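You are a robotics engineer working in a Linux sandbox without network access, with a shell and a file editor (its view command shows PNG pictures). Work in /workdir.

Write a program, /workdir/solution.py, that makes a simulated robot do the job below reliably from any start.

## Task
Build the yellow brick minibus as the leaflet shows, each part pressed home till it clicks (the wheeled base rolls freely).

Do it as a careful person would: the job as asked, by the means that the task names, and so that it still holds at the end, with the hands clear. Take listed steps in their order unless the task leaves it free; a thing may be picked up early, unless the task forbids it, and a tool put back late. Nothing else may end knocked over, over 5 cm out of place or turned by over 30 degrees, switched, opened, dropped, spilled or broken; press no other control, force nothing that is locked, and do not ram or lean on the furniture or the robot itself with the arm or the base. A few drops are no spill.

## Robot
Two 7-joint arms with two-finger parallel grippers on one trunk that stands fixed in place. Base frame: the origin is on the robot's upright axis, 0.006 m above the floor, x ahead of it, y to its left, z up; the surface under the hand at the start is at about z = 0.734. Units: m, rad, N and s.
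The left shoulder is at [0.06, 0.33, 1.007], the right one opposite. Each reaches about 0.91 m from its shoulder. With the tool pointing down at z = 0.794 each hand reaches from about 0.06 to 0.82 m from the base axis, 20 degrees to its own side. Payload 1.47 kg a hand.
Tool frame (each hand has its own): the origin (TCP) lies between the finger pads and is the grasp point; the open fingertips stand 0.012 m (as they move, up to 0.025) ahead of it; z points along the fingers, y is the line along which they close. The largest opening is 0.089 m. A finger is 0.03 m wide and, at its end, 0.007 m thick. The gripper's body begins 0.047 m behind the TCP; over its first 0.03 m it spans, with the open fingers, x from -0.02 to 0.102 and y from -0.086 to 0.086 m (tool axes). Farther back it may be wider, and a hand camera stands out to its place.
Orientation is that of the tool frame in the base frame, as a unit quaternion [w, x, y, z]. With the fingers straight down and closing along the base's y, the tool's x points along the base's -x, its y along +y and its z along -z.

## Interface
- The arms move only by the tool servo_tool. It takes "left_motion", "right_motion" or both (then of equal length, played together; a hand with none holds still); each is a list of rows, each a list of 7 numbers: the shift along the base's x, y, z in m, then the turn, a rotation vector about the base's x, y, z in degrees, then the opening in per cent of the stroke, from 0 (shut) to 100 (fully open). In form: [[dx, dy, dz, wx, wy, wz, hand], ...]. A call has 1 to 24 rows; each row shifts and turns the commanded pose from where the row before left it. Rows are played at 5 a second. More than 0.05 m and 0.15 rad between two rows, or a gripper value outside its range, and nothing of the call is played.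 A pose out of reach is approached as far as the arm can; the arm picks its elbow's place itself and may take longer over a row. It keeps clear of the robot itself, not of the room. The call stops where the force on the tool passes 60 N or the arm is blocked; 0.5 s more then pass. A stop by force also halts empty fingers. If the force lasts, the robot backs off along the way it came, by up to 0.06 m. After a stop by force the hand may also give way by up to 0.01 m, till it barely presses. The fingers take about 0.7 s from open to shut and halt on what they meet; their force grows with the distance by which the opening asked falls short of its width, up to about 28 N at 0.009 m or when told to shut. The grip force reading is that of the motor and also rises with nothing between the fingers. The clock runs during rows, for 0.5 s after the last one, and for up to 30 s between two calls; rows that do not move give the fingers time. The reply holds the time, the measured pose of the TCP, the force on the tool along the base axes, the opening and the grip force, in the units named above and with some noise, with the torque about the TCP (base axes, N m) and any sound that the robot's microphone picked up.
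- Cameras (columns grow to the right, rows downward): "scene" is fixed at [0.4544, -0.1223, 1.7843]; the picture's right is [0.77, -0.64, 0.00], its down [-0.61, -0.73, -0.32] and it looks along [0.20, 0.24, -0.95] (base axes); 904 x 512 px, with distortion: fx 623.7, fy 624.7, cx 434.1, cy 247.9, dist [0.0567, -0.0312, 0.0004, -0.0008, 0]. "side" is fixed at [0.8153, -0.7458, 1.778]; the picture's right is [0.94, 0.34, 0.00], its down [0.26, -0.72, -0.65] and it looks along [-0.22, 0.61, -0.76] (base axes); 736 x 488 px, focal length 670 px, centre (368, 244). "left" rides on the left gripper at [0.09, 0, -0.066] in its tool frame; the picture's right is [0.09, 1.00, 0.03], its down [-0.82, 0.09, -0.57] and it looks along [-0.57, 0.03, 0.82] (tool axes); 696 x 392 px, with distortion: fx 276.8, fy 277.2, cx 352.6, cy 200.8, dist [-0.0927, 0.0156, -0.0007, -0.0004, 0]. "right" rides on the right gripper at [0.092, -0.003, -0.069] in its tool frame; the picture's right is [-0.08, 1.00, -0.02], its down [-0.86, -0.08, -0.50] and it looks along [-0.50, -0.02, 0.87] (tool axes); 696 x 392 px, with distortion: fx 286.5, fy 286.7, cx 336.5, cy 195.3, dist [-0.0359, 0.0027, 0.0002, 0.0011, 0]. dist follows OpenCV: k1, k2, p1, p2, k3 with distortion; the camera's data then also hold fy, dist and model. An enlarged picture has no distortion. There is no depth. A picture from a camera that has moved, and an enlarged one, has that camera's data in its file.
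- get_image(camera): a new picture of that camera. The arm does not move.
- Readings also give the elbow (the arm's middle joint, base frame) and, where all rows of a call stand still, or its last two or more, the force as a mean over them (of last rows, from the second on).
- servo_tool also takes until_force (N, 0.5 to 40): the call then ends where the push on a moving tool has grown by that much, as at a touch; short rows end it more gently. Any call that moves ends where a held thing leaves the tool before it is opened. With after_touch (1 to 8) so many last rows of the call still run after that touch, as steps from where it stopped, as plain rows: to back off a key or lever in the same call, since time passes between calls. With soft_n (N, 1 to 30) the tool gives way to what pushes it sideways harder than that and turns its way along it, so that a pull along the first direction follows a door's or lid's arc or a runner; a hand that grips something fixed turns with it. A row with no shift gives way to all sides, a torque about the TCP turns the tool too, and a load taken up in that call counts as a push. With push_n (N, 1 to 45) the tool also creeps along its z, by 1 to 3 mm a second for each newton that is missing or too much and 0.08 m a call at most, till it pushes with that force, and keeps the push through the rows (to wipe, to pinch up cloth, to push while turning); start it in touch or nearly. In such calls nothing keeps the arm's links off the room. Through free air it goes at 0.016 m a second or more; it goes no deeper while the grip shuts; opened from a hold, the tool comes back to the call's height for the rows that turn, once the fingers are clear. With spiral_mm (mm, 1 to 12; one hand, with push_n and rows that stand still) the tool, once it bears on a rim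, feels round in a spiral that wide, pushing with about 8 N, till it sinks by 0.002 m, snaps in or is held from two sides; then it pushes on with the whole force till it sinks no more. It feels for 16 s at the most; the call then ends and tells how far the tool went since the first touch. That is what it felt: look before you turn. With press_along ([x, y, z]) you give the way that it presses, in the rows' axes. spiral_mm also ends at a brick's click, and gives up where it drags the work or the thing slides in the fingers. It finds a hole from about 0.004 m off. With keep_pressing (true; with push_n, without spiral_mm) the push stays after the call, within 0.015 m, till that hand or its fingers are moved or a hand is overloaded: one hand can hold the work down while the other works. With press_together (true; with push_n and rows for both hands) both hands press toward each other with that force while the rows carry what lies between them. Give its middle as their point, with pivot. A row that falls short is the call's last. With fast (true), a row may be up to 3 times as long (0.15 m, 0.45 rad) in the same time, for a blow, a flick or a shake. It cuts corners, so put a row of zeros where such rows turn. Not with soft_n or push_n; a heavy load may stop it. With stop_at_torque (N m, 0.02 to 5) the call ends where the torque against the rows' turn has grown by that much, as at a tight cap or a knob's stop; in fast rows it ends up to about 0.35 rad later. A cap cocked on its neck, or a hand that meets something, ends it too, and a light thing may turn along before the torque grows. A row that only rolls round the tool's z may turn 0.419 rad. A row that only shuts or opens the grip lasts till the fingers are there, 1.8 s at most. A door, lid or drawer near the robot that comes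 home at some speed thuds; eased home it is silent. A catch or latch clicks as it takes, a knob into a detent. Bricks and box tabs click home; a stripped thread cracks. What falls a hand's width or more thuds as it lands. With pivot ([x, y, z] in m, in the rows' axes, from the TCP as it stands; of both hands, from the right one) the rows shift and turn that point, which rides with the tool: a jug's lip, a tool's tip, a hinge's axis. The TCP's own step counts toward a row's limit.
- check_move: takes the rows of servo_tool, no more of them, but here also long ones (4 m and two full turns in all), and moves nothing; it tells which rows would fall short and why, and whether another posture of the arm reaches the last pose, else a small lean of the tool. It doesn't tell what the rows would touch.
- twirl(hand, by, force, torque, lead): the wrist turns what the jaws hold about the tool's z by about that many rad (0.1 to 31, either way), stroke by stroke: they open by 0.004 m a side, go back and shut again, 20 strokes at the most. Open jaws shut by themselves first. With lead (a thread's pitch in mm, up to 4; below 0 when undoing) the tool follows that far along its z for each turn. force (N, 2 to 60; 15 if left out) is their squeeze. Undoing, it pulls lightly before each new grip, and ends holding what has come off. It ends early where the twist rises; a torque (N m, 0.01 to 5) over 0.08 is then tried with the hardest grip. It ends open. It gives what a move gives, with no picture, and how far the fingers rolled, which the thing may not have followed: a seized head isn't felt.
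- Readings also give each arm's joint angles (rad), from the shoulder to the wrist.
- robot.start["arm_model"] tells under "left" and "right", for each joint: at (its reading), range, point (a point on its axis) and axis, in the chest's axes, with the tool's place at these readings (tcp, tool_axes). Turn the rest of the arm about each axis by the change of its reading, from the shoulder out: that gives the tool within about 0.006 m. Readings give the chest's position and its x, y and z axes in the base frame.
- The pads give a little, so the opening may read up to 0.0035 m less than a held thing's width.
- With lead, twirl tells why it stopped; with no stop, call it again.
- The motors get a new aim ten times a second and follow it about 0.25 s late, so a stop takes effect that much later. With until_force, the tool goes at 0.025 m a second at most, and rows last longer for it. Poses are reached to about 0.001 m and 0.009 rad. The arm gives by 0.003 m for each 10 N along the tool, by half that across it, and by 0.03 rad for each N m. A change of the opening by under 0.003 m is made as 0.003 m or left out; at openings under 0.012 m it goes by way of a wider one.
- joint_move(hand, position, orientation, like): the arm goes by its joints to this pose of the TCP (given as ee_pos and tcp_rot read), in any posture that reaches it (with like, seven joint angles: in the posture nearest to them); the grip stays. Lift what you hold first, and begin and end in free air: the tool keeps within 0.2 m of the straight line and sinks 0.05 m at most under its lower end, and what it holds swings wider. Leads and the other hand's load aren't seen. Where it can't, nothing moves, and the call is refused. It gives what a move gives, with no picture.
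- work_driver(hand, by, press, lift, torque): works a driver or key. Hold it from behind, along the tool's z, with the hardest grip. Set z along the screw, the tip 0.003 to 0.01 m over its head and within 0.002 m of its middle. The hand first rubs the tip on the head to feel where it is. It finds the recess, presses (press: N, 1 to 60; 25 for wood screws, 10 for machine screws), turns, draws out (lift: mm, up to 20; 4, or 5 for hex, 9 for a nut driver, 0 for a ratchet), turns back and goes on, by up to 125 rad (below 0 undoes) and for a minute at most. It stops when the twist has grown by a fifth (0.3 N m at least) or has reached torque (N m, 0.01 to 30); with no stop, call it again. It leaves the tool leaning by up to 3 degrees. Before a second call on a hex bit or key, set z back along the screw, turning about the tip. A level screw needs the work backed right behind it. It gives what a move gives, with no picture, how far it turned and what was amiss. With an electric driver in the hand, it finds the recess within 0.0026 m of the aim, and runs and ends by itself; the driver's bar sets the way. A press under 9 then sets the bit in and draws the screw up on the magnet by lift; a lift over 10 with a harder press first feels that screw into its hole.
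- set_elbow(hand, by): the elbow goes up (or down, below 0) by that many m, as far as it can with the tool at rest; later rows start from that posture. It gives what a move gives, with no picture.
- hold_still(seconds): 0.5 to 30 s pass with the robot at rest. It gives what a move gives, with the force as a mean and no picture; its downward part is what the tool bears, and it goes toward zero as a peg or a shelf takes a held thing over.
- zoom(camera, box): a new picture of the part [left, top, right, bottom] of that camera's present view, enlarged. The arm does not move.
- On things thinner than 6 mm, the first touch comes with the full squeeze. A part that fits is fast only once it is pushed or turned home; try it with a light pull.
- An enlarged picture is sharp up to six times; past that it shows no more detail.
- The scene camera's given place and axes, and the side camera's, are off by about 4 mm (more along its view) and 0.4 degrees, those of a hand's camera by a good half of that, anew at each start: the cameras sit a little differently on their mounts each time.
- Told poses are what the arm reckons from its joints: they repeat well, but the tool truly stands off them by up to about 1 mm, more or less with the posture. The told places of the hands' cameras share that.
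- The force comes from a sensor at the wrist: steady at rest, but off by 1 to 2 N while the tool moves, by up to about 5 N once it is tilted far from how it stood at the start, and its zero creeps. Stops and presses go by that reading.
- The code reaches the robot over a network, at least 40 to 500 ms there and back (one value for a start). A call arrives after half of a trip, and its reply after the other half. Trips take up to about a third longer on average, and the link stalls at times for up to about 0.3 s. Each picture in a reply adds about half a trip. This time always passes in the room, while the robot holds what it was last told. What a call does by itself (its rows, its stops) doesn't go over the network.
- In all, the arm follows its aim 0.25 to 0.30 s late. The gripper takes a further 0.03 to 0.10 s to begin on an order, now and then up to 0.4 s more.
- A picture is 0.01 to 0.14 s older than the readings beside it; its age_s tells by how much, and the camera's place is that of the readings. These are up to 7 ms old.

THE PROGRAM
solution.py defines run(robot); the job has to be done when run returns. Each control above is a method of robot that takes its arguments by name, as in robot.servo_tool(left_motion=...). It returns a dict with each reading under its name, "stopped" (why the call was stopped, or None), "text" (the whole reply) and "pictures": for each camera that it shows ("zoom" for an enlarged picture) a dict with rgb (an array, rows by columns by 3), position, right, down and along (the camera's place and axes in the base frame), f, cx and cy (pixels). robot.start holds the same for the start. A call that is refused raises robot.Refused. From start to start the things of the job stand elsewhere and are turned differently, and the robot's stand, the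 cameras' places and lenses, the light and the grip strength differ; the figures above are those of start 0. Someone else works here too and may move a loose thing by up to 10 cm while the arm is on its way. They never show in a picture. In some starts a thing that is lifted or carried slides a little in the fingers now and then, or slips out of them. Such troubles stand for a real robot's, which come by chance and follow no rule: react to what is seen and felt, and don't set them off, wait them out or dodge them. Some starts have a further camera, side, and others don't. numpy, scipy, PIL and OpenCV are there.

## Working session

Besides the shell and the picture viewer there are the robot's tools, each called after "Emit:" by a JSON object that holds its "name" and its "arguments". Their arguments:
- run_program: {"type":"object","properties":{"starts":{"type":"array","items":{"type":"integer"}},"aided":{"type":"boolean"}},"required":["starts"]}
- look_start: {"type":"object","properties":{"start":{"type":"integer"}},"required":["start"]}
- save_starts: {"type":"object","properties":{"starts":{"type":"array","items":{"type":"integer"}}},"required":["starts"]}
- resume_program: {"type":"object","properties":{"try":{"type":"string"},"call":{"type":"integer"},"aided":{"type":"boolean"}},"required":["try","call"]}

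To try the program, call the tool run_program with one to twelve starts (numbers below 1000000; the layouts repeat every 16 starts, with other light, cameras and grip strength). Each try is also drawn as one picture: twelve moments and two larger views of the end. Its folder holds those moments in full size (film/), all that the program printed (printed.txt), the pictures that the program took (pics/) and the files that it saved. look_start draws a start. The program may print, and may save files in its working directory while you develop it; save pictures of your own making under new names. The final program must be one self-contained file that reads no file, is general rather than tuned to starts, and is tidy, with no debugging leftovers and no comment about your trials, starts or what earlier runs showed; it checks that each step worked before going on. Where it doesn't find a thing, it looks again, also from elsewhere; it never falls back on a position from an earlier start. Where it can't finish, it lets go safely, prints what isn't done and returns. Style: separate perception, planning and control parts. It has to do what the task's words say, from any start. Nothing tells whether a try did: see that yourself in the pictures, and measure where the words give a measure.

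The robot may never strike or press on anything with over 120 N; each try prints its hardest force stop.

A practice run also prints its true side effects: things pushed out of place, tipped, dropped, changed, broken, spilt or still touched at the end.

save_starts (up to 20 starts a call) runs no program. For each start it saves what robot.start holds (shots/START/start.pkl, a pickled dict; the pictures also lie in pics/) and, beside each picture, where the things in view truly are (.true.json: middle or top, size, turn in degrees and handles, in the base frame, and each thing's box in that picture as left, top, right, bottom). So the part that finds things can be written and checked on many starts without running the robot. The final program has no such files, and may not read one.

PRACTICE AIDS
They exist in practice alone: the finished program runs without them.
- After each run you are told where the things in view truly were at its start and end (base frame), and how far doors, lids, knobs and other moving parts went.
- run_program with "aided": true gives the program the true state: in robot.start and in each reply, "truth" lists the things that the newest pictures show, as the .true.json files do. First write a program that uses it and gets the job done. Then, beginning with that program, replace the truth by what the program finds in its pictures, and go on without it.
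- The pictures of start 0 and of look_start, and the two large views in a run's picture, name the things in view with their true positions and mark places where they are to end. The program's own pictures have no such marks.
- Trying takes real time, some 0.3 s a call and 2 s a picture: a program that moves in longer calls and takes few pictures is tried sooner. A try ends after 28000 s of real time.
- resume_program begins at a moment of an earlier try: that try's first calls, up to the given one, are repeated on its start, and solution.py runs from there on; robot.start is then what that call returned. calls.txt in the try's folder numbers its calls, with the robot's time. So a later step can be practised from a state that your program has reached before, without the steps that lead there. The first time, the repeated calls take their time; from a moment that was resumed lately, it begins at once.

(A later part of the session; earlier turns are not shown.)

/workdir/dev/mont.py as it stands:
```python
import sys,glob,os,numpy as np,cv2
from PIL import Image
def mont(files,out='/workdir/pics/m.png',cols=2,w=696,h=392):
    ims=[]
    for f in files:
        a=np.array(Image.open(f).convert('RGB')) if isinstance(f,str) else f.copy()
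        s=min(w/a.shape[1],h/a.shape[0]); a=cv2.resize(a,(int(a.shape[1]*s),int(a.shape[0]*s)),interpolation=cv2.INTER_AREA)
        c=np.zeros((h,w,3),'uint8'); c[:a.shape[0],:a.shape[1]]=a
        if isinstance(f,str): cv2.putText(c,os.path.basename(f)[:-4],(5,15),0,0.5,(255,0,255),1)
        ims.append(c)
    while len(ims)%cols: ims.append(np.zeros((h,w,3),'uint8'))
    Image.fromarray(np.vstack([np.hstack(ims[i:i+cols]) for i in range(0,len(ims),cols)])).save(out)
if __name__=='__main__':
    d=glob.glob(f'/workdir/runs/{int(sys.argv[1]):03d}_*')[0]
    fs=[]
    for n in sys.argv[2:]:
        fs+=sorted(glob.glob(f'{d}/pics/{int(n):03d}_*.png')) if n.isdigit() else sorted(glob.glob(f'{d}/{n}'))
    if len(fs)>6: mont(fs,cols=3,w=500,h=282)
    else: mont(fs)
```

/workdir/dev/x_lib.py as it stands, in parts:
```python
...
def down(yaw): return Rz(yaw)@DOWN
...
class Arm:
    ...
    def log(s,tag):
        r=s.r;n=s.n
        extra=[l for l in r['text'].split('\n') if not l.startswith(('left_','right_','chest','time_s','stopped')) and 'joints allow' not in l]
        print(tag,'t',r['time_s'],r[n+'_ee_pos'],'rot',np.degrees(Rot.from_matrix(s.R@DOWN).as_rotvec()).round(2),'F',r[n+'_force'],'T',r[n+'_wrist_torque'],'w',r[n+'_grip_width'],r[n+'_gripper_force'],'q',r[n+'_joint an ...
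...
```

View /workdir/pics/m0.png

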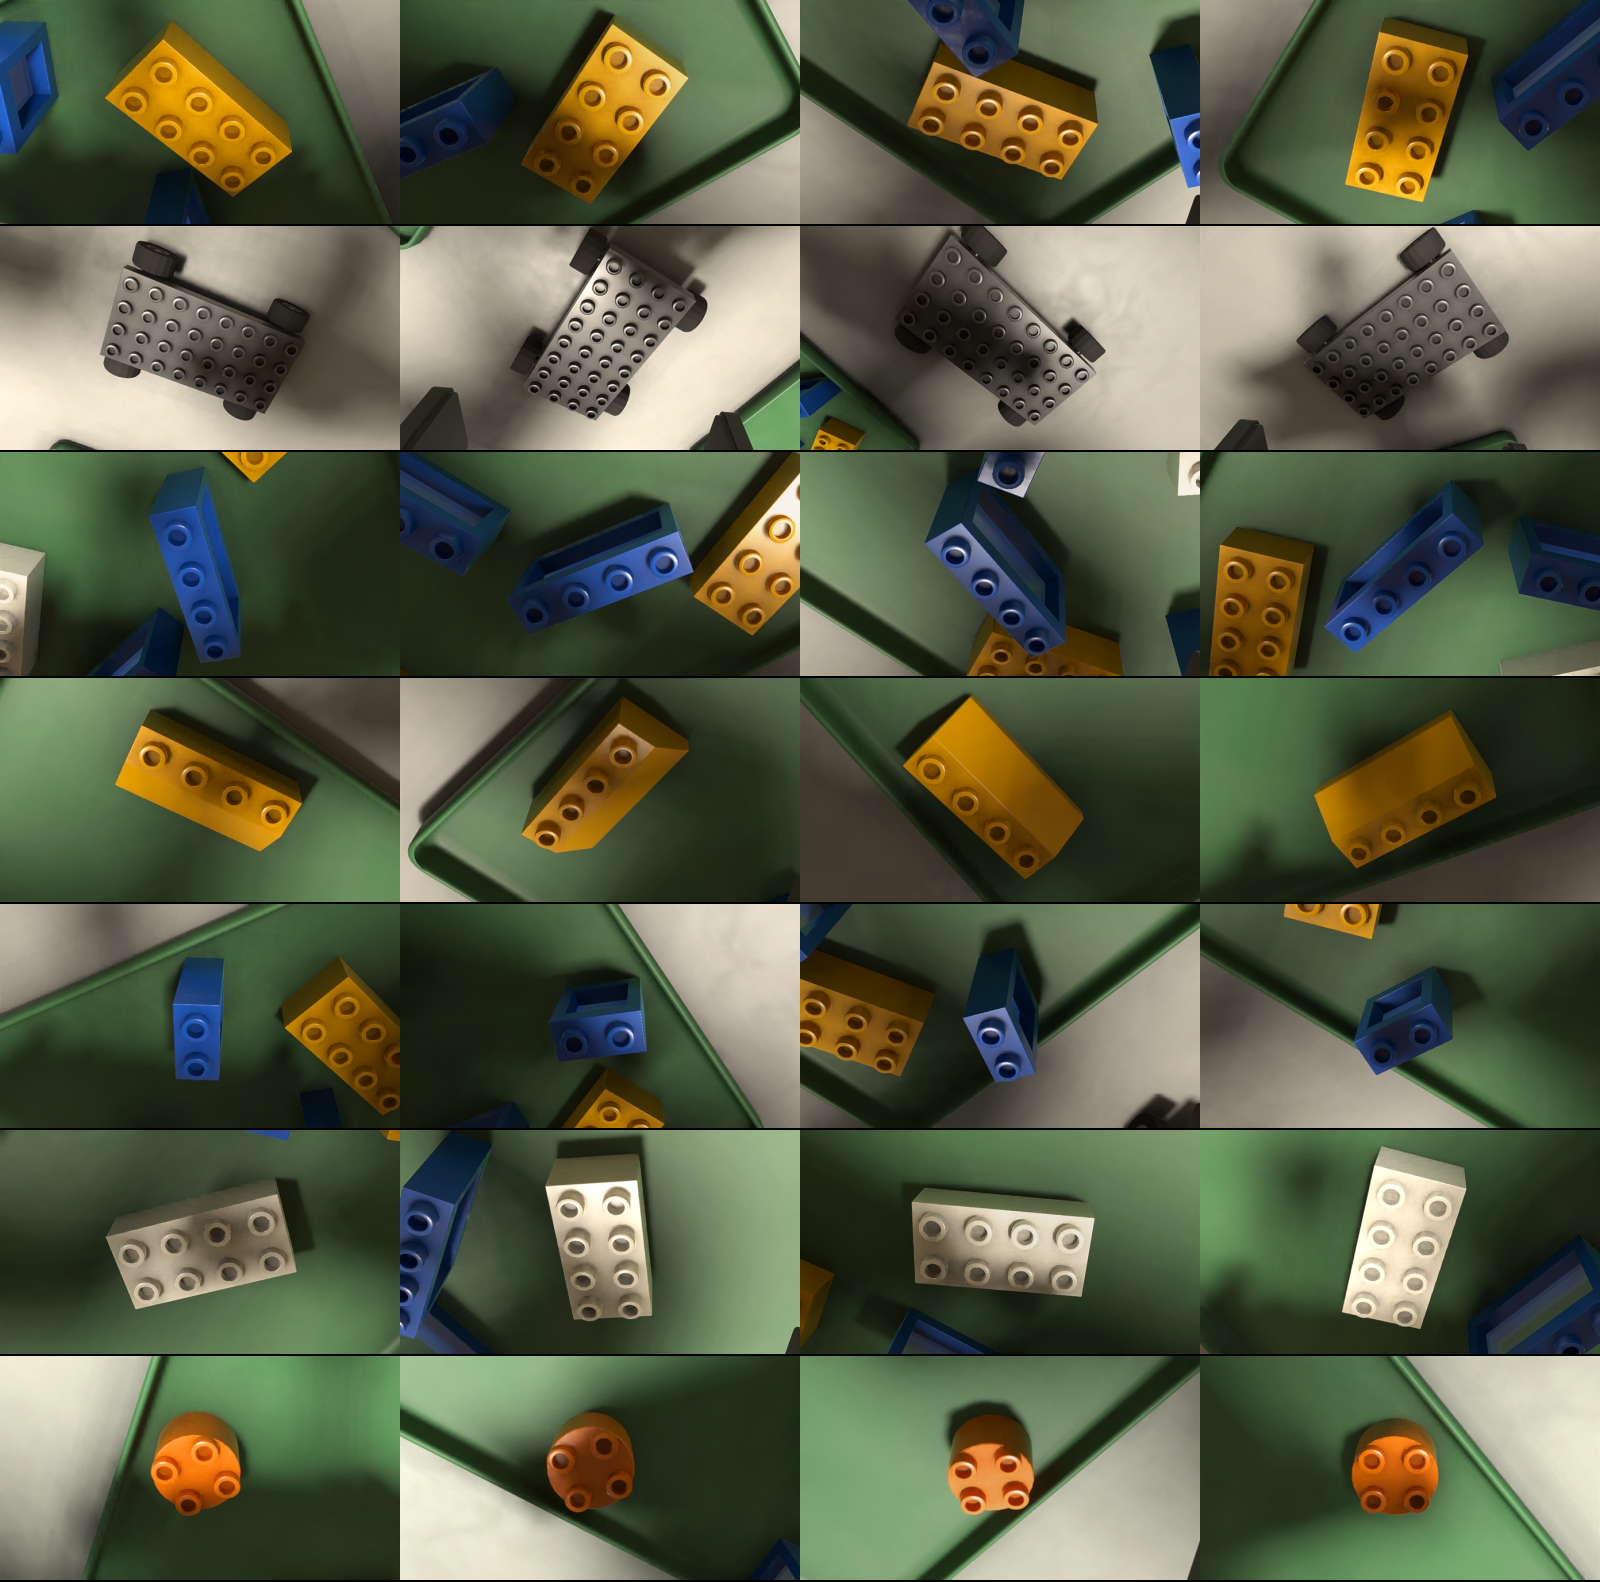

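```bash
cd /workdir; cat > dev/v0.py <<'EOF'
import numpy as np, cv2, pickle, glob
from scipy.spatial.transform import Rotation as Rot
np.set_printoptions(precision=3,suppress=True,linewidth=200)
def pose(p=(0,0,0),w=(0,0,0)):
    T=np.eye(4); T[:3,:3]=Rot.from_rotvec(w).as_matrix(); T[:3,3]=p; return T
X,Y,Z=np.eye(3)
def line(a,b,n1,n2,tag,n):
    a=np.array(a,float);b=np.array(b,float); t=(np.arange(n)+.5)/n
    d=(b-a)/np.linalg.norm(b-a)
    return [(a+(b-a)*k,d,n1,n2,tag) for k in t]
def ring(c,r,tag,n,top=True,sg=1):
    o=[]
    for a in (np.arange(n)+.5)*2*np.pi/n:
        e=np.array([np.cos(a),np.sin(a),0]); o.append((np.array(c)+r*e,np.cross(Z,e),sg*e,Z if top else sg*e,tag))
    return o
D0=dict(gap=0.2,ro=4.7,ri=3.0,sh=4.3,h=19.2,hw=38.4,hp=9.6,lip=3.5,sy=0.0,rr=15.8,wx=6,wz0=8,wz1=7,rf=4.7,bgap=0.2)
KIND={'base':(8,4),'brick':(4,2),'slope':(4,2),'win4':(4,1),'win2':(2,1),'round':(2,2)}
def boxs(lo,hi): return (np.vstack([np.eye(3),-np.eye(3)]),np.r_[hi,-np.array(lo)])
def cyl(c,r,z0,z1,n=10):
    a=np.arange(n)*2*np.pi/n; A=np.vstack([np.c_[np.cos(a),np.sin(a),0*a],Z,-Z]); return A,np.r_[A[:n,:2]@c+r,z1,-z0]
def model(kind,D):
    nx,ny=KIND[kind]; g=D['bgap'] if kind=='base' else D['gap']; a=nx*8-g; b=ny*8-g
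    h={'base':D['hp'],'win4':D['hw'],'win2':D['hw']}.get(kind,D['h'])
    E=[];S=[]
    if kind=='round':
        E+=ring((0,0,0),D['rr'],'top',48)+ring((0,0,-h),D['rr'],'bot',48,False); S.append(cyl(np.zeros(2),D['rr']-.3,-h,0,24))
    elif kind=='slope':
        sy=D['sy'];lz=-h+D['lip']; ns=np.array([0,-lz,b-sy]); ns/=np.linalg.norm(ns)
        E+=line((-a,-b,0),(a,-b,0),-Y,Z,'top',32)+line((-a,sy,0),(a,sy,0),ns,Z,'ridge',32)+line((-a,b,lz),(a,b,lz),ns,Y,'lip',32)
        for s in (1,-1):
            E+=line((-a,s*b,-h),(a,s*b,-h),s*Y,s*Y,'bot',32)+line((s*a,-b,-h),(s*a,b,-h),s*X,s*X,'bot',16)+line((s*a,-b,0),(s*a,sy,0),s*X,Z,'top',8)+line((s*a,sy,0),(s*a,b,lz),s*X,ns,'slant',10)+line((s*a,-b,0),(s*a,-b,-h),s*X,-Y,'vert',8)
        A,c=boxs((-a,-b,-h),(a,b,0)); S.append((np.vstack([A,ns]),np.r_[c,ns@[0,sy,0]]))
    else:
        for s in (1,-1):
            E+=line((-a,s*b,0),(a,s*b,0),s*Y,Z,'top',nx*8)+line((s*a,-b,0),(s*a,b,0),s*X,Z,'top',ny*8)
            E+=line((-a,s*b,-h),(a,s*b,-h),s*Y,s*Y,'bot',nx*8)+line((s*a,-b,-h),(s*a,b,-h),s*X,s*X,'bot',ny*8)
            for t in (1,-1): E+=line((s*a,t*b,0),(s*a,t*b,-h),s*X,t*Y,'vert',{'base':4,'brick':8}.get(kind,16))
            if kind[:3]=='win':
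                x=a-D['wx'];z0=-h+D['wz0'];z1=-D['wz1']
                E+=line((-x,s*b,z0),(x,s*b,z0),s*Y,s*Y,'sill',nx*6)+line((-x,s*b,z1),(x,s*b,z1),s*Y,s*Y,'lintel',nx*6)
                for t in (1,-1): E+=line((t*x,s*b,z0),(t*x,s*b,z1),s*Y,s*Y,'jamb',10)
        S.append(boxs((-a,-b,-h),(a,b,0)))
    for i in range(nx):
        for j in range(ny):
            if kind=='slope' and j: continue
            c=np.array([(i-(nx-1)/2)*16,(j-(ny-1)/2)*16])
            E+=ring((*c,D['sh']),D['ro'],'ro',14)+ring((*c,D['sh']),D['ri'],'ri',12,sg=-1)+ring((*c,0),D['rf'],'foot',14,False)
            S.append(cyl(c,4.2,0,D['sh']))
    P,T,N1,N2,tag=[np.array(x) for x in zip(*E)]
    return P/1000,T,N1,N2,tag,[(A,b/1000) for A,b in S]
def visible(M,C):
    P,T,N1,N2,tag,S=M; V=C-P; V/=np.linalg.norm(V,axis=1)[:,None]
    ok=np.maximum((V*N1).sum(1),(V*N2).sum(1))>0.08
    for A,b in S:
        den=V@A.T; num=(b-1e-4)-P@A.T; t=num/np.where(abs(den)<1e-9,1e-9,den)
        lo=np.where(den<0,t,0).max(1); hi=np.where(den>=0,t,9).min(1)
        ok&=~(hi>lo)
    return ok
def proj(pic,Pc): return np.c_[pic['cx']+pic['f']*Pc[:,0]/Pc[:,2],pic['cy']+pic['f']*Pc[:,1]/Pc[:,2]]
def camT(pic):
    T=np.eye(4); T[:3,:3]=Rot.from_matrix(np.c_[pic['right'],pic['down'],pic['along']]).as_matrix(); T[:3,3]=pic['position']; return T
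def xf(T,P): return P@T[:3,:3].T+T[:3,3]
def normals(pic,T,P,Tn):
    Pc=xf(T,P); u=proj(pic,Pc); t=proj(pic,Pc+1e-4*Tn@T[:3,:3].T)-u; t/=np.linalg.norm(t,axis=1)[:,None]+1e-12
    return u,t,np.c_[-t[:,1],t[:,0]]
def profiles(img,u,t,n,r):
    s=np.arange(-r-1,r+1.1,0.5); acc=0
    for k in (-2,-1,0,1,2):
        q=(u+k*t*0.8)[:,None]+s[None,:,None]*n[:,None]
        acc=acc+cv2.remap(img,q[...,0].astype('f4'),q[...,1].astype('f4'),cv2.INTER_LINEAR,borderMode=cv2.BORDER_REPLICATE)/5
    g=np.linalg.norm(acc[:,2:]-acc[:,:-2],axis=2); return s[1:-1],g,np.linalg.norm(acc[:,1:-1],axis=2)
def peaks(s,g,I):
    a,b,c=g[:,:-2],g[:,1:-1],g[:,2:]; pk=(b>a)&(b>=c)
    pos=s[1:-1]+0.25*(a-c)/np.minimum(a-2*b+c,-1e-6)*pk
    x=b/(2.0+0.03*I[:,1:-1]); return pos,pk*x*x/(1+x*x)
def coarse(pic,M,T):
    P,Tn=M[:2]; v=visible(M,np.linalg.inv(T)[:3,3]); u,t,n=normals(pic,T,P[v],Tn[v])
    im=cv2.GaussianBlur(pic['rgb'].astype('f4'),(0,0),1); gx=cv2.Sobel(im,-1,1,0)/8; gy=cv2.Sobel(im,-1,0,1)/8
    e=(gx*gx+gy*gy).sum(2)+(2+.03*np.linalg.norm(im,axis=2))**2
    E=cv2.GaussianBlur(np.dstack([(gx*gx-gy*gy).sum(2)/e,2*(gx*gy).sum(2)/e]),(0,0),1.5); E=np.pad(E,((50,50),(50,50),(0,0)))
    acc=np.zeros((101,101))
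    for (x,y),m in zip(u.round().astype(int),n):
        if 0<=x<im.shape[1] and 0<=y<im.shape[0]: acc+=E[y:y+101,x:x+101]@[m[0]**2-m[1]**2,2*m[0]*m[1]]
    y,x=np.unravel_index(acc.argmax(),acc.shape)
    return pose(w=[-(y-50)/pic['f'],(x-50)/pic['f'],0])@T
def meas(pic,img,M,T,sig):
    P,Tn=M[:2]; v=visible(M,np.linalg.inv(T)[:3,3]); u,t,n=normals(pic,T,P,Tn)
    v&=(u[:,0]>3)&(u[:,1]>3)&(u[:,0]<img.shape[1]-4)&(u[:,1]<img.shape[0]-4); u,t,n=u[v],t[v],n[v]
    pos,st=peaks(*profiles(img,u,t,n,int(3*sig)+2))
    w=st*np.exp(-.5*(pos/sig)**2); W=w.sum(1); r=(w*pos).sum(1)/(W+1e-9); W=W/(W+0.3)
    J=np.stack([((proj(pic,xf(T@pose(d[:3],d[3:]),P[v]))-u)*n).sum(1)/1e-5 for d in 1e-5*np.eye(6)],1)
    return v,u,n,r,W,J
def fit(pic,M,T,sigs=(4,4,3,3,2,2,2,1.5,1.5,1,1,1,1)):
    img=cv2.GaussianBlur(pic['rgb'].astype('f4'),(0,0),0.6)
    for sig in sigs:
        v,u,n,r,W,J=meas(pic,img,M,T,sig)
        d=np.linalg.solve(J.T@(W[:,None]*J)+np.diag([1e4]*3+[1e3]*3),J.T@(W*r)); T=T@pose(d[:3],d[3:])
    return T,img
def kindof(n): return 'base' if 'base' in n else 'slope' if 'slop' in n else 'round' if 'round' in n else 'brick' if 'brick' in n else 'win4' if 'four' in n else 'win2'
if __name__=='__main__':
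    V=[]
    for f in sorted(glob.glob('runs/012*/views.pkl')):
        for t,hand,p,R,pic in pickle.load(open(f,'rb')):
            k=kindof(t['name']); yaw=np.radians(t['yaw']-(90 if k=='slope' else 0))
            T=np.linalg.inv(camT(pic))@pose([*t['centre'][:2],t['foot_top_z'][1]-.0043],[0,0,yaw])
            M=model(k,D0); T,img=fit(pic,M,coarse(pic,M,T)); V.append([k,pic,T,img])
    D=dict(D0); keys=list(D)
    for it,sig in enumerate([3,3,2,2,2,1.5,1.5,1.5,1,1,1,1,1,1]):
        Ms={k:model(k,D) for k in KIND}; dP={k:[model(k,dict(D,**{q:D[q]+.01}))[0] for q in keys] for k in KIND}
        H=np.eye(len(keys))*1.; g=np.zeros(len(keys)); keep=[]
        for e in V:
            k,pic,T,img=e; v,u,n,r,W,J=meas(pic,img,Ms[k],T,sig)
            K=np.stack([((proj(pic,xf(T,P[v]))-u)*n).sum(1)/.01 for P in dP[k]],1)
            Ji=np.linalg.solve(J.T@(W[:,None]*J),(J*W[:,None]).T); K2=K-J@(Ji@K)
            H+=K2.T@(W[:,None]*K2); g+=K2.T@(W*r); keep.append((Ji,K,r,W.mean()))
        d=np.linalg.solve(H,g)
        for e,(Ji,K,r,_) in zip(V,keep): x=Ji@(r-K@d); e[2]=e[2]@pose(x[:3],x[3:])
        for q,x in zip(keys,d): D[q]+=x
        print(sig,{q:round(float(D[q]),2) for q in keys},np.mean([x[3] for x in keep]).round(3))
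    print(np.array([x[3] for x in keep]))
    pickle.dump((V,D),open('/tmp/V.pkl','wb'))
EOF
time python3 dev/v0.py; cat > /tmp/o.py <<'EOF'
import sys; sys.path.insert(0,'dev')
from v0 import *
from mont import mont
V,D=pickle.load(open('/tmp/V.pkl','rb'))
ims=[]
for i in map(int,sys.argv[1:]):
    k,pic,T,img=V[i]; M=model(k,D); v,u,n,r,W,J=meas(pic,img,M,T,1)
    c=u.mean(0); x0=int(np.clip(c[0]-130,0,696-260)); y0=int(np.clip(c[1]-110,0,385-220))
    a=cv2.resize((255*(pic['rgb'][y0:y0+220,x0:x0+260]/255)**.7).astype('uint8'),None,fx=3,fy=3,interpolation=cv2.INTER_CUBIC)
    for p,w in zip(u,W): cv2.circle(a,(int((p[0]-x0+.5)*3),int((p[1]-y0+.5)*3)),1,(255,255,255) if w>.4 else (255,0,0),-1)
    ims.append(a)
mont(ims,cols=2,w=780,h=660)
EOF
python3 /tmp/o.py 2 10 14 5
```

```text
3 {'gap': 0.25, 'ro': 4.56, 'ri': 3.03, 'sh': 4.14, 'h': 18.92, 'hw': 37.82, 'hp': 9.33, 'lip': 4.11, 'sy': -0.13, 'rr': 15.68, 'wx': 5.64, 'wz0': 6.71, 'wz1': 6.74, 'rf': 4.57, 'bgap': 0.18} 0.785
3 {'gap': 0.27, 'ro': 4.47, 'ri': 3.05, 'sh': 4.03, 'h': 18.83, 'hw': 37.54, 'hp': 9.04, 'lip': 4.86, 'sy': -0.15, 'rr': 15.61, 'wx': 5.3, 'wz0': 6.16, 'wz1': 6.63, 'rf': 4.5, 'bgap': 0.16} 0.789
2 {'gap': 0.28, 'ro': 4.51, 'ri': 3.01, 'sh': 4.02, 'h': 18.93, 'hw': 37.75, 'hp': 9.53, 'lip': 5.87, 'sy': -0.12, 'rr': 15.63, 'wx': 5.05, 'wz0': 6.26, 'wz1': 6.5, 'rf': 4.58, 'bgap': 0.16} 0.755
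2 {'gap': 0.29, 'ro': 4.53, 'ri': 2.99, 'sh': 4.03, 'h': 19.0, 'hw': 37.73, 'hp': 9.76, 'lip': 6.56, 'sy': -0.09, 'rr': 15.64, 'wx': 4.86, 'wz0': 6.25, 'wz1': 6.44, 'rf': 4.61, 'bgap': 0.16} 0.759
2 {'gap': 0.29, 'ro': 4.55, 'ri': 2.98, 'sh': 4.04, 'h': 19.05, 'hw': 37.71, 'hp': 9.89, 'lip': 6.97, 'sy': -0.07, 'rr': 15.65, 'wx': 4.77, 'wz0': 6.26, 'wz1': 6.43, 'rf': 4.63, 'bgap': 0.16} 0.761
1.5 {'gap': 0.29, 'ro': 4.57, 'ri': 2.96, 'sh': 4.06, 'h': 19.11, 'hw': 37.86, 'hp': 10.26, 'lip': 7.11, 'sy': -0.05, 'rr': 15.68, 'wx': 4.69, 'wz0': 6.34, 'wz1': 6.39, 'rf': 4.66, 'bgap': 0.19} 0.743
1.5 {'gap': 0.28, 'ro': 4.58, 'ri': 2.96, 'sh': 4.08, 'h': 19.12, 'hw': 37.93, 'hp': 10.44, 'lip': 7.12, 'sy': -0.05, 'rr': 15.69, 'wx': 4.66, 'wz0': 6.36, 'wz1': 6.38, 'rf': 4.68, 'bgap': 0.22} 0.744
1.5 {'gap': 0.28, 'ro': 4.58, 'ri': 2.96, 'sh': 4.09, 'h': 19.12, 'hw': 37.96, 'hp': 10.5, 'lip': 7.12, 'sy': -0.05, 'rr': 15.69, 'wx': 4.65, 'wz0': 6.37, 'wz1': 6.38, 'rf': 4.68, 'bgap': 0.23} 0.745
1 {'gap': 0.27, 'ro': 4.59, 'ri': 2.95, 'sh': 4.1, 'h': 19.12, 'hw': 38.14, 'hp': 10.62, 'lip': 7.07, 'sy': -0.04, 'rr': 15.72, 'wx': 4.63, 'wz0': 6.39, 'wz1': 6.35, 'rf': 4.69, 'bgap': 0.26} 0.722
1 {'gap': 0.27, 'ro': 4.59, 'ri': 2.95, 'sh': 4.11, 'h': 19.11, 'hw': 38.19, 'hp': 10.63, 'lip': 7.03, 'sy': -0.04, 'rr': 15.72, 'wx': 4.62, 'wz0': 6.4, 'wz1': 6.34, 'rf': 4.69, 'bgap': 0.26} 0.723
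1 {'gap': 0.27, 'ro': 4.59, 'ri': 2.95, 'sh': 4.11, 'h': 19.11, 'hw': 38.21, 'hp': 10.63, 'lip': 7.0, 'sy': -0.04, 'rr': 15.72, 'wx': 4.62, 'wz0': 6.39, 'wz1': 6.34, 'rf': 4.7, 'bgap': 0.26} 0.723
1 {'gap': 0.27, 'ro': 4.59, 'ri': 2.95, 'sh': 4.11, 'h': 19.11, 'hw': 38.22, 'hp': 10.63, 'lip': 6.99, 'sy': -0.04, 'rr': 15.73, 'wx': 4.62, 'wz0': 6.39, 'wz1': 6.33, 'rf': 4.7, 'bgap': 0.26} 0.723
1 {'gap': 0.27, 'ro': 4.59, 'ri': 2.95, 'sh': 4.11, 'h': 19.1, 'hw': 38.22, 'hp': 10.63, 'lip': 6.98, 'sy': -0.04, 'rr': 15.73, 'wx': 4.62, 'wz0': 6.39, 'wz1': 6.33, 'rf': 4.7, 'bgap': 0.26} 0.723
1 {'gap': 0.27, 'ro': 4.59, 'ri': 2.95, 'sh': 4.11, 'h': 19.1, 'hw': 38.22, 'hp': 10.63, 'lip': 6.98, 'sy': -0.04, 'rr': 15.73, 'wx': 4.62, 'wz0': 6.39, 'wz1': 6.33, 'rf': 4.7, 'bgap': 0.26} 0.723
[0.731 0.717 0.723 0.718 0.736 0.741 0.74  0.736 0.728 0.727 0.704 0.737 0.71  0.697 0.735 0.698 0.738 0.729 0.738 0.748 0.729 0.717 0.737 0.717 0.706 0.683 0.689 0.716 0.748 0.748 0.76  0.733 0.723
 0.733 0.732 0.736 0.703 0.714 0.702 0.667 0.716 0.734 0.737 0.717 0.728 0.737 0.713 0.728 0.739 0.742 0.699 0.743 0.706 0.73  0.721 0.672]
real	0m20.532s
user	0m19.936s
sys	0m0.768s
```

View /workdir/pics/m.png

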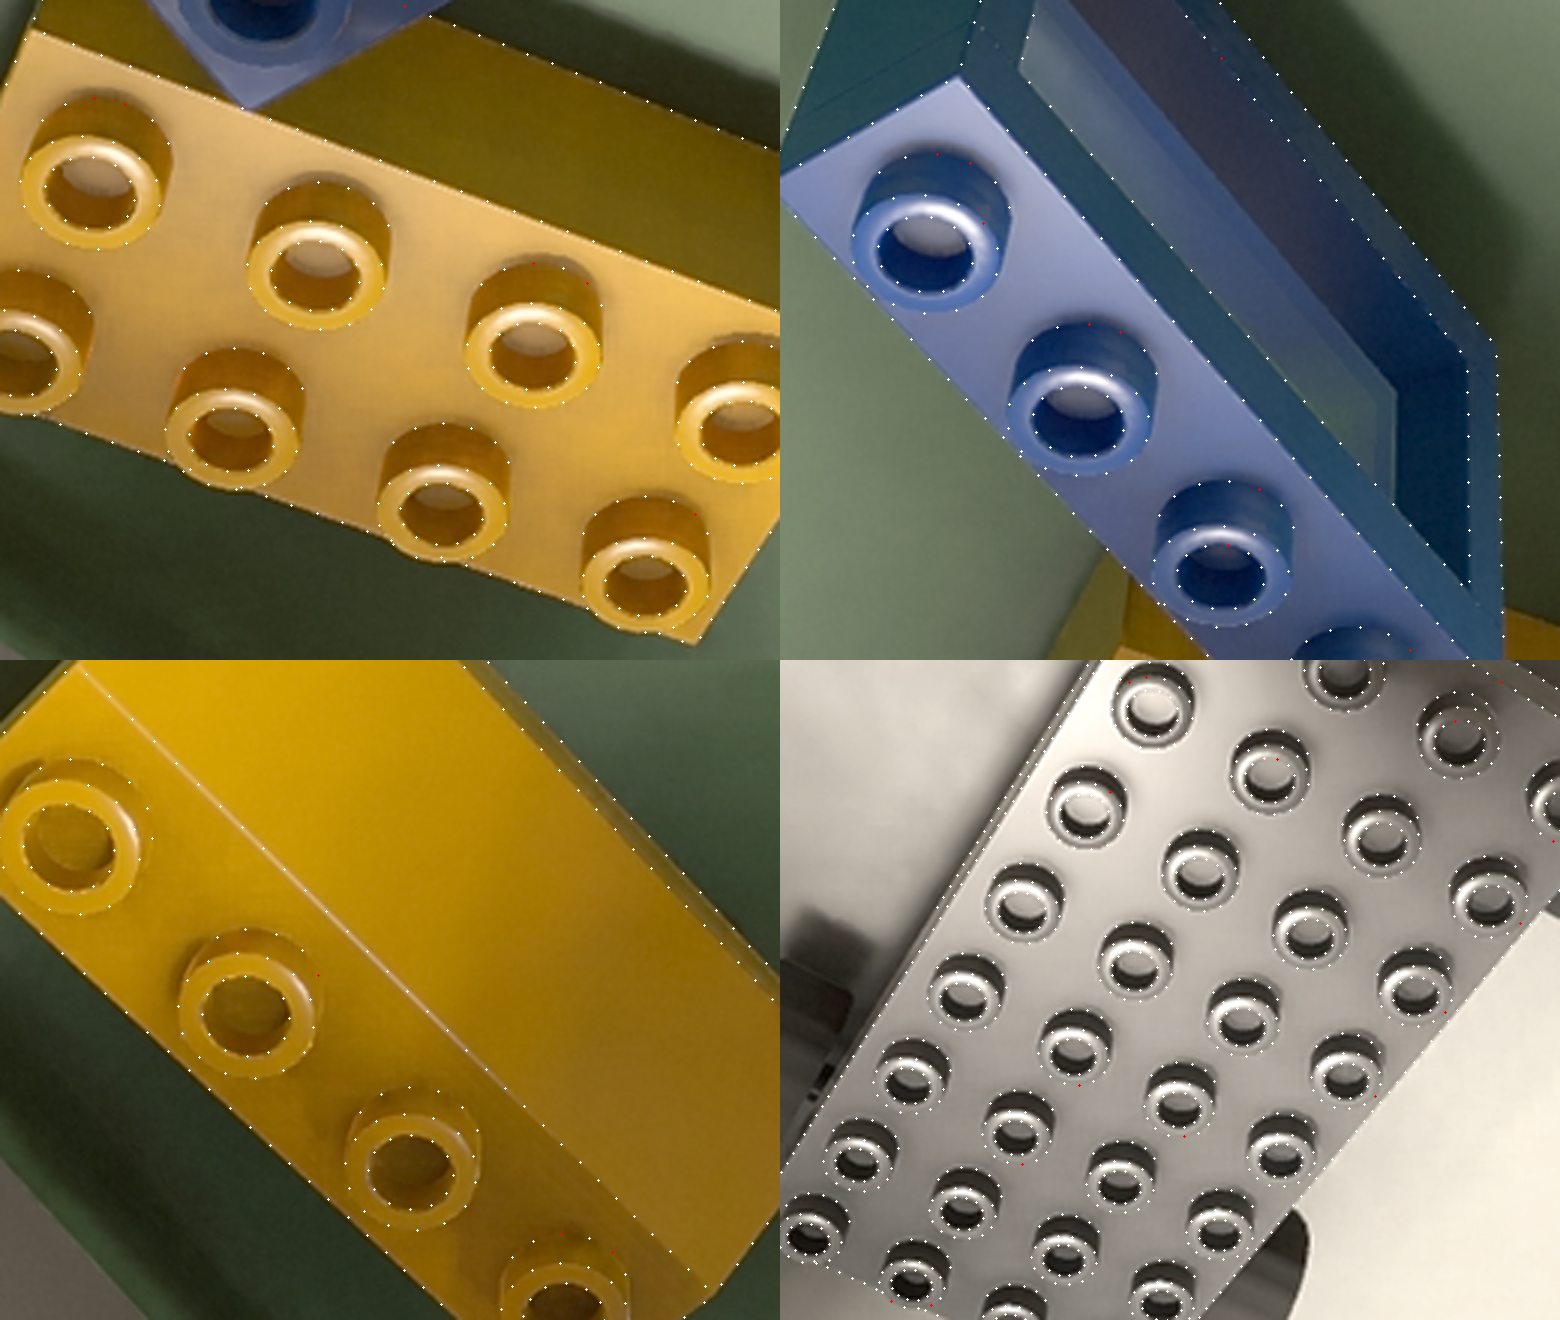

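```bash
cd /workdir; cat > /tmp/o2.py <<'EOF'
import sys; sys.path.insert(0,'dev')
from v0 import *
from scipy.optimize import least_squares
np.set_printoptions(precision=2)
V,D=pickle.load(open('/tmp/V.pkl','rb'))
meta=[m for f in sorted(glob.glob('runs/012*/views.pkl')) for m in pickle.load(open(f,'rb'))]
for idx in (range(0,24),range(28,44),range(44,56)):
    idx=list(idx); n=len(idx)//4
    W0=[camT(V[i][1])@V[i][2] for i in idx[::4]]
    def res(x,raw=False):
        Xc=pose(x[:3],x[3:6]); o=[]
        for j,i in enumerate(idx):
            y=x[6+6*(j//4):][:6]; E=np.linalg.inv(W0[j//4]@pose(y[:3],y[3:]))@camT(V[i][1])@Xc@V[i][2]
            o.append(np.r_[W0[j//4][:3,:3]@E[:3,3]*1000,np.degrees(Rot.from_matrix(E[:3,:3]).as_rotvec())])
        return np.array(o) if raw else np.r_[np.ravel(o),x[:3]*30,np.degrees(x[3:6])*.3]
    s=least_squares(res,np.zeros(6+6*n)); print('cam',s.x[:3]*1000,np.degrees(s.x[3:6]))
    r=res(s.x,True)
    for j in range(n):
        y=s.x[6+6*j:][:6]; T=W0[j]@pose(y[:3],y[3:]); t=meta[idx[4*j]][0]
        print(V[idx[4*j]][0],'vs truth',(T[:3,3]-[*t['centre'][:2],t['foot_top_z'][1]-.0042])*1000,'tilt',np.degrees(T[:2,2]),'rms',np.sqrt((r[4*j:4*j+4]**2).mean(0)))
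EOF
python3 /tmp/o2.py
```

```text
cam [ 0.32 -0.11  1.48] [-0.27 -0.18 -0.08]
brick vs truth [0.21 0.07 2.57] tilt [-0.02 -0.06] rms [0.05 0.06 0.15 0.13 0.03 0.04]
base vs truth [0.38 0.02 2.02] tilt [-0.12 -0.  ] rms [0.1  0.09 0.08 0.09 0.11 0.03]
win4 vs truth [0.14 0.13 2.75] tilt [-0.14 -0.03] rms [0.2  0.08 0.07 0.1  0.02 0.06]
slope vs truth [0.68 0.53 2.59] tilt [-0.06 -0.01] rms [0.07 0.07 0.09 0.05 0.09 0.08]
win2 vs truth [ 0.7  -0.06  2.82] tilt [-0.15 -0.02] rms [0.12 0.09 0.29 0.1  0.06 0.1 ]
brick vs truth [ 0.41 -0.36  2.59] tilt [-0.14 -0.03] rms [0.12 0.05 0.06 0.06 0.07 0.02]
cam [0.16 3.63 2.42] [ 0.01  0.32 -0.42]
win2 vs truth [0.04 0.22 1.71] tilt [-0.07 -0.04] rms [0.22 0.12 0.1  0.15 0.09 0.08]
brick vs truth [-0.09  0.61  1.59] tilt [-0.07 -0.04] rms [0.07 0.1  0.12 0.03 0.08 0.04]
brick vs truth [-0.02  0.6   1.65] tilt [-0.04 -0.09] rms [0.08 0.09 0.22 0.1  0.11 0.07]
round vs truth [-0.37  0.62  1.49] tilt [-0.04 -0.07] rms [0.08 0.14 0.39 0.04 0.11 0.05]
cam [0.45 1.5  2.55] [-0.24 -0.25  0.01]
base vs truth [-0.85  0.94 -1.34] tilt [-0.06 -0.05] rms [0.1  0.1  0.23 0.19 0.21 0.02]
win4 vs truth [-0.51  0.82 -1.5 ] tilt [-0.08  0.  ] rms [0.07 0.02 0.21 0.06 0.04 0.06]
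slope vs truth [ 0.14  1.51 -1.65] tilt [0.   0.01] rms [0.08 0.09 0.34 0.15 0.24 0.1 ]
```

```bash
cd /workdir
cat > dev/x5.py <<'EOF'
def run(robot):
    for n,sg in (('left',1),('right',-1)):
        a=Arm(robot,n)
        az=sg*0.45; q=Rot.from_matrix(down(az+np.pi)).as_quat()
        try:
            a.r=robot.joint_move(hand=n,position=[0.06+0.29*np.cos(az),sg*0.33+0.29*np.sin(az),1.02],orientation=[q[3],q[0],q[1],q[2]],like=[-0.45,-0.7,0,2.35,0,1.0,0.0]); a.log('park')
        except robot.Refused as e: print('refused',e)
    r=robot.get_image(camera='scene'); c=r['pictures']['scene']; T=r['truth']
    b=[t for t in T if 'base' in t['name']][0]['centre']
    out=[]
    for dy in (0.31,0,-0.31):
        d=np.array([b[0],b[1]+dy,0.75])-c['position']; z=d@c['along']
        u=c['cx']+c['f']*(d@c['right'])/z; v=c['cy']+c['f']*(d@c['down'])/z; h=0.23*c['f']/z
        out.append(robot.zoom(camera='scene',box=[int(max(0,u-h)),int(max(0,v-h)),int(min(904,u+h)),int(min(512,v+h))])['pictures']['zoom'])
    pickle.dump((T,c,out),open('survey.pkl','wb'))
EOF
cat dev/x_lib.py dev/x5.py > solution.py
```

```text
(no output)
```

Emit:
{"name": "run_program", "arguments": {"starts": [18,23,27], "aided": true}}

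```text
start 18: the program ran to its end; ended at 10 s after 6 calls; force stops 0; side effects: none; picture: runs/013_start18/film.png
truly, at the start (base frame, m): dark grey wheeled base middle [0.69, 0.113, 0.764], turned 74.0 degrees; yellow two-by-four brick middle [0.525, 0.446, 0.762], turned 143.0 degrees; yellow two-by-four brick middle [0.646, 0.258, 0.762], turned -173.0 degrees; white two-by-four brick middle [0.696, -0.218, 0.762], turned -59.0 degrees; yellow two-by-four sloped brick middle [0.782, -0.143, 0.762], turned -12.0 degrees; blue one-by-four window frame middle [0.647, 0.378, 0.771], turned 125.0 degrees; blue one-by-two window frame middle [0.687, 0.313, 0.771], turned -155.0 degrees; blue one-by-two window frame middle [0.635, -0.286, 0.771], turned 36.0 degrees; blue one-by-four window frame middle [0.592, 0.482, 0.771], turned 91.0 degrees; yellow two-by-four brick middle [0.524, 0.36, 0.762], turned 64.0 degrees; white two-by-four brick middle [0.611, 0.553, 0.758], turned 6.0 degrees; yellow two-by-four brick middle [0.688, -0.311, 0.762], turned 18.0 degrees; orange round brick middle [0.609, -0.217, 0.762], turned -90.0 degrees; crayons middle [0.563, -0.743, 0.755], turned 3.0 degrees; toy wheel middle [0.665, 0.172, 0.76], turned to 0.0 degrees (shut 0.0, open 360.0); toy wheel middle [0.637, 0.078, 0.76], turned to 0.0 degrees (shut 0.0, open 360.0)
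truly, at the end (base frame, m): dark grey wheeled base middle [0.69, 0.113, 0.764], turned 74.0 degrees; yellow two-by-four brick middle [0.525, 0.446, 0.762], turned 143.0 degrees; yellow two-by-four brick middle [0.646, 0.258, 0.762], turned -173.0 degrees; white two-by-four brick middle [0.696, -0.218, 0.762], turned -59.0 degrees; yellow two-by-four sloped brick middle [0.782, -0.143, 0.762], turned -12.0 degrees; blue one-by-four window frame middle [0.647, 0.378, 0.771], turned 125.0 degrees; blue one-by-two window frame middle [0.687, 0.313, 0.771], turned -155.0 degrees; blue one-by-two window frame middle [0.635, -0.286, 0.771], turned 36.0 degrees; blue one-by-four window frame middle [0.592, 0.482, 0.771], turned 91.0 degrees; yellow two-by-four brick middle [0.524, 0.36, 0.762], turned 64.0 degrees; white two-by-four brick middle [0.611, 0.553, 0.758], turned 6.0 degrees; yellow two-by-four brick middle [0.688, -0.311, 0.762], turned 18.0 degrees; orange round brick middle [0.609, -0.217, 0.762], turned -90.0 degrees; left brick tray middle [0.628, 0.386, 0.754], turned -81.0 degrees
truly, parts that move: toy wheel turns from 0 (shut) to 360 (open) degrees: 0 at the start, 0 to 0 on the way, 0 at the end; toy wheel turns from 0 (shut) to 360 (open) degrees: 0 at the start, 0 to 0 on the way, 0 at the end
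park t 4.1 [0.3209, 0.4565, 1.0198] rot [   0.16   -0.16 -154.35] F [-0.4, 0.1, 0.0] T [-0.02, -0.05, 0.0] w 0.0888 0.0 q [-0.449, -0.658, -0.003, 2.463, 0.0, 1.333, -0.002] stop None []
park t 7.9 [0.321, -0.4554, 1.0196] rot [  0.16   0.32 154.12] F [0.3, 0.1, 0.1] T [-0.01, 0.03, 0.01] w 0.0888 0.2 q [-0.445, -0.658, -0.002, 2.463, -0.003, 1.335, 0.007] stop None []

start 23: the program crashed; ended at 7 s after 3 calls; force stops 0; side effects: none; picture: runs/013_start23/film.png
truly, at the start (base frame, m): dark grey wheeled base middle [0.631, 0.064, 0.761], turned 79.0 degrees; yellow two-by-four brick middle [0.532, 0.453, 0.759], turned -111.0 degrees; yellow two-by-four brick middle [0.633, 0.272, 0.759], turned -26.0 degrees; white two-by-four brick middle [0.661, -0.145, 0.759], turned -71.0 degrees; yellow two-by-four sloped brick middle [0.519, -0.175, 0.759], turned -65.0 degrees; blue one-by-four window frame middle [0.667, 0.47, 0.769], turned 136.0 degrees; blue one-by-two window frame middle [0.592, 0.447, 0.769], turned 127.0 degrees; blue one-by-two window frame middle [0.53, -0.31, 0.769], turned 29.0 degrees; blue one-by-four window frame middle [0.59, 0.375, 0.769], turned 94.0 degrees; yellow two-by-four brick middle [0.653, 0.339, 0.759], turned 104.0 degrees; white two-by-four brick middle [0.522, 0.349, 0.759], turned 73.0 degrees; yellow two-by-four brick middle [0.637, -0.299, 0.759], turned 11.0 degrees; orange round brick middle [0.508, -0.276, 0.759], turned 98.0 degrees; toy wheel middle [0.583, 0.023, 0.757], turned to 0.0 degrees (shut 0.0, open 360.0); toy wheel middle [0.662, 0.009, 0.757], turned to 0.0 degrees (shut 0.0, open 360.0); toy wheel middle [0.601, 0.12, 0.757], turned to 0.0 degrees (shut 0.0, open 360.0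)
truly, at the end (base frame, m): dark grey wheeled base middle [0.631, 0.064, 0.761], turned 79.0 degrees; yellow two-by-four brick middle [0.532, 0.453, 0.759], turned -111.0 degrees; yellow two-by-four brick middle [0.633, 0.272, 0.759], turned -26.0 degrees; white two-by-four brick middle [0.661, -0.145, 0.759], turned -71.0 degrees; yellow two-by-four sloped brick middle [0.519, -0.175, 0.759], turned -65.0 degrees; blue one-by-four window frame middle [0.667, 0.47, 0.769], turned 136.0 degrees; blue one-by-two window frame middle [0.592, 0.447, 0.769], turned 127.0 degrees; blue one-by-two window frame middle [0.53, -0.31, 0.769], turned 29.0 degrees; blue one-by-four window frame middle [0.59, 0.375, 0.769], turned 94.0 degrees; yellow two-by-four brick middle [0.653, 0.339, 0.759], turned 104.0 degrees; white two-by-four brick middle [0.522, 0.349, 0.759], turned 73.0 degrees; yellow two-by-four brick middle [0.637, -0.299, 0.759], turned 11.0 degrees; orange round brick middle [0.508, -0.276, 0.759], turned 98.0 degrees; left brick tray middle [0.634, 0.353, 0.751], turned -95.0 degrees
truly, parts that move: toy wheel turns from 0 (shut) to 360 (open) degrees: 0 at the start, 0 to 0 on the way, 0 at the end; toy wheel turns from 0 (shut) to 360 (open) degrees: 0 at the start, 0 to 0 on the way, 0 at the end; toy wheel turns from 0 (shut) to 360 (open) degrees: 0 at the start, 0 to 0 on the way, 0 at the end
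park t 3.5 [0.321, 0.4565, 1.0195] rot [  -0.     -0.16 -154.35] F [-0.2, 0.1, 0.3] T [-0.02, -0.03, 0.02] w 0.0888 0.1 q [-0.447, -0.654, -0.005, 2.463, -0.002, 1.335, 0.0] stop None []
park t 7.0 [0.3211, -0.4561, 1.0195] rot [  0.16   0.   154.35] F [0.0, 0.2, 0.0] T [-0.03, 0.02, 0.01] w 0.0888 0.1 q [-0.435, -0.654, -0.01, 2.463, -0.007, 1.337, 0.007] stop None []
Traceback (most recent call last):
  File "solution.py", line 56, in run
    b=[t for t in T if 'base' in t['name']][0]['centre']
      ~~~~~~~~~~~~~~~~~~~~~~~~~~~~~~~~~~~~~^^^
IndexError: list index out of range

start 27: the program ran to its end; ended at 8 s after 6 calls; force stops 0; side effects: none; picture: runs/013_start27/film.png
truly, at the start (base frame, m): dark grey wheeled base middle [0.671, 0.045, 0.75], turned 69.0 degrees; yellow two-by-four brick middle [0.709, 0.319, 0.748], turned -49.0 degrees; yellow two-by-four brick middle [0.605, 0.422, 0.748], turned -138.0 degrees; white two-by-four brick middle [0.525, -0.106, 0.748], turned -101.0 degrees; yellow two-by-four sloped brick middle [0.699, -0.155, 0.748], turned -35.0 degrees; blue one-by-four window frame middle [0.694, 0.505, 0.753], turned -9.0 degrees; blue one-by-two window frame middle [0.59, -0.314, 0.757], turned 0.0 degrees; blue one-by-two window frame middle [0.579, 0.253, 0.757], turned 78.0 degrees; blue one-by-four window frame middle [0.555, -0.255, 0.757], turned 19.0 degrees; yellow two-by-four brick middle [0.607, -0.109, 0.748], turned 74.0 degrees; white two-by-four brick middle [0.682, 0.455, 0.748], turned 78.0 degrees; yellow two-by-four brick middle [0.657, -0.237, 0.748], turned 4.0 degrees; orange round brick middle [0.618, 0.358, 0.748], turned -153.0 degrees; toy wheel middle [0.651, 0.105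, 0.746], turned to -0.0 degrees (shut 0.0, open 360.0); toy wheel middle [0.616, 0.014, 0.746], turned to -0.0 degrees (shut 0.0, open 360.0); left brick tray middle [0.628, -0.225, 0.74], turned -98.0 degrees
truly, at the end (base frame, m): dark grey wheeled base middle [0.671, 0.045, 0.75], turned 69.0 degrees; yellow two-by-four brick middle [0.709, 0.319, 0.748], turned -49.0 degrees; yellow two-by-four brick middle [0.605, 0.422, 0.748], turned -138.0 degrees; white two-by-four brick middle [0.525, -0.106, 0.748], turned -101.0 degrees; yellow two-by-four sloped brick middle [0.699, -0.155, 0.748], turned -35.0 degrees; blue one-by-four window frame middle [0.694, 0.505, 0.753], turned -9.0 degrees; blue one-by-two window frame middle [0.59, -0.314, 0.757], turned 0.0 degrees; blue one-by-two window frame middle [0.579, 0.253, 0.757], turned 78.0 degrees; blue one-by-four window frame middle [0.555, -0.255, 0.757], turned 19.0 degrees; yellow two-by-four brick middle [0.607, -0.109, 0.748], turned 74.0 degrees; white two-by-four brick middle [0.682, 0.455, 0.748], turned 78.0 degrees; yellow two-by-four brick middle [0.657, -0.237, 0.748], turned 4.0 degrees; orange round brick middle [0.618, 0.358, 0.748], turned -153.0 degrees; crayons middle [0.361, -0.74, 0.741], turned -11.0 degrees
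truly, parts that move: toy wheel turns from 0 (shut) to 360 (open) degrees: -0 at the start, -0 to -0 on the way, -0 at the end; toy wheel turns from 0 (shut) to 360 (open) degrees: -0 at the start, -0 to -0 on the way, -0 at the end; toy wheel turns from 0 (shut) to 360 (open) degrees: -0 at the start, -0 to -0 on the way, -0 at the end
park t 3.7 [0.3208, 0.4563, 1.0198] rot [  -0.      0.16 -154.23] F [0.2, 0.0, -0.2] T [0.0, 0.03, 0.01] w 0.0888 0.1 q [-0.431, -0.656, -0.012, 2.461, -0.01, 1.337, 0.01] stop None []
park t 7.4 [0.3205, -0.4562, 1.0195] rot [  0.     0.32 153.98] F [-0.5, -0.3, 0.3] T [0.03, -0.08, 0.0] w 0.0888 0.0 q [-0.445, -0.66, -0.002, 2.466, -0.005, 1.333, 0.009] stop None []
```

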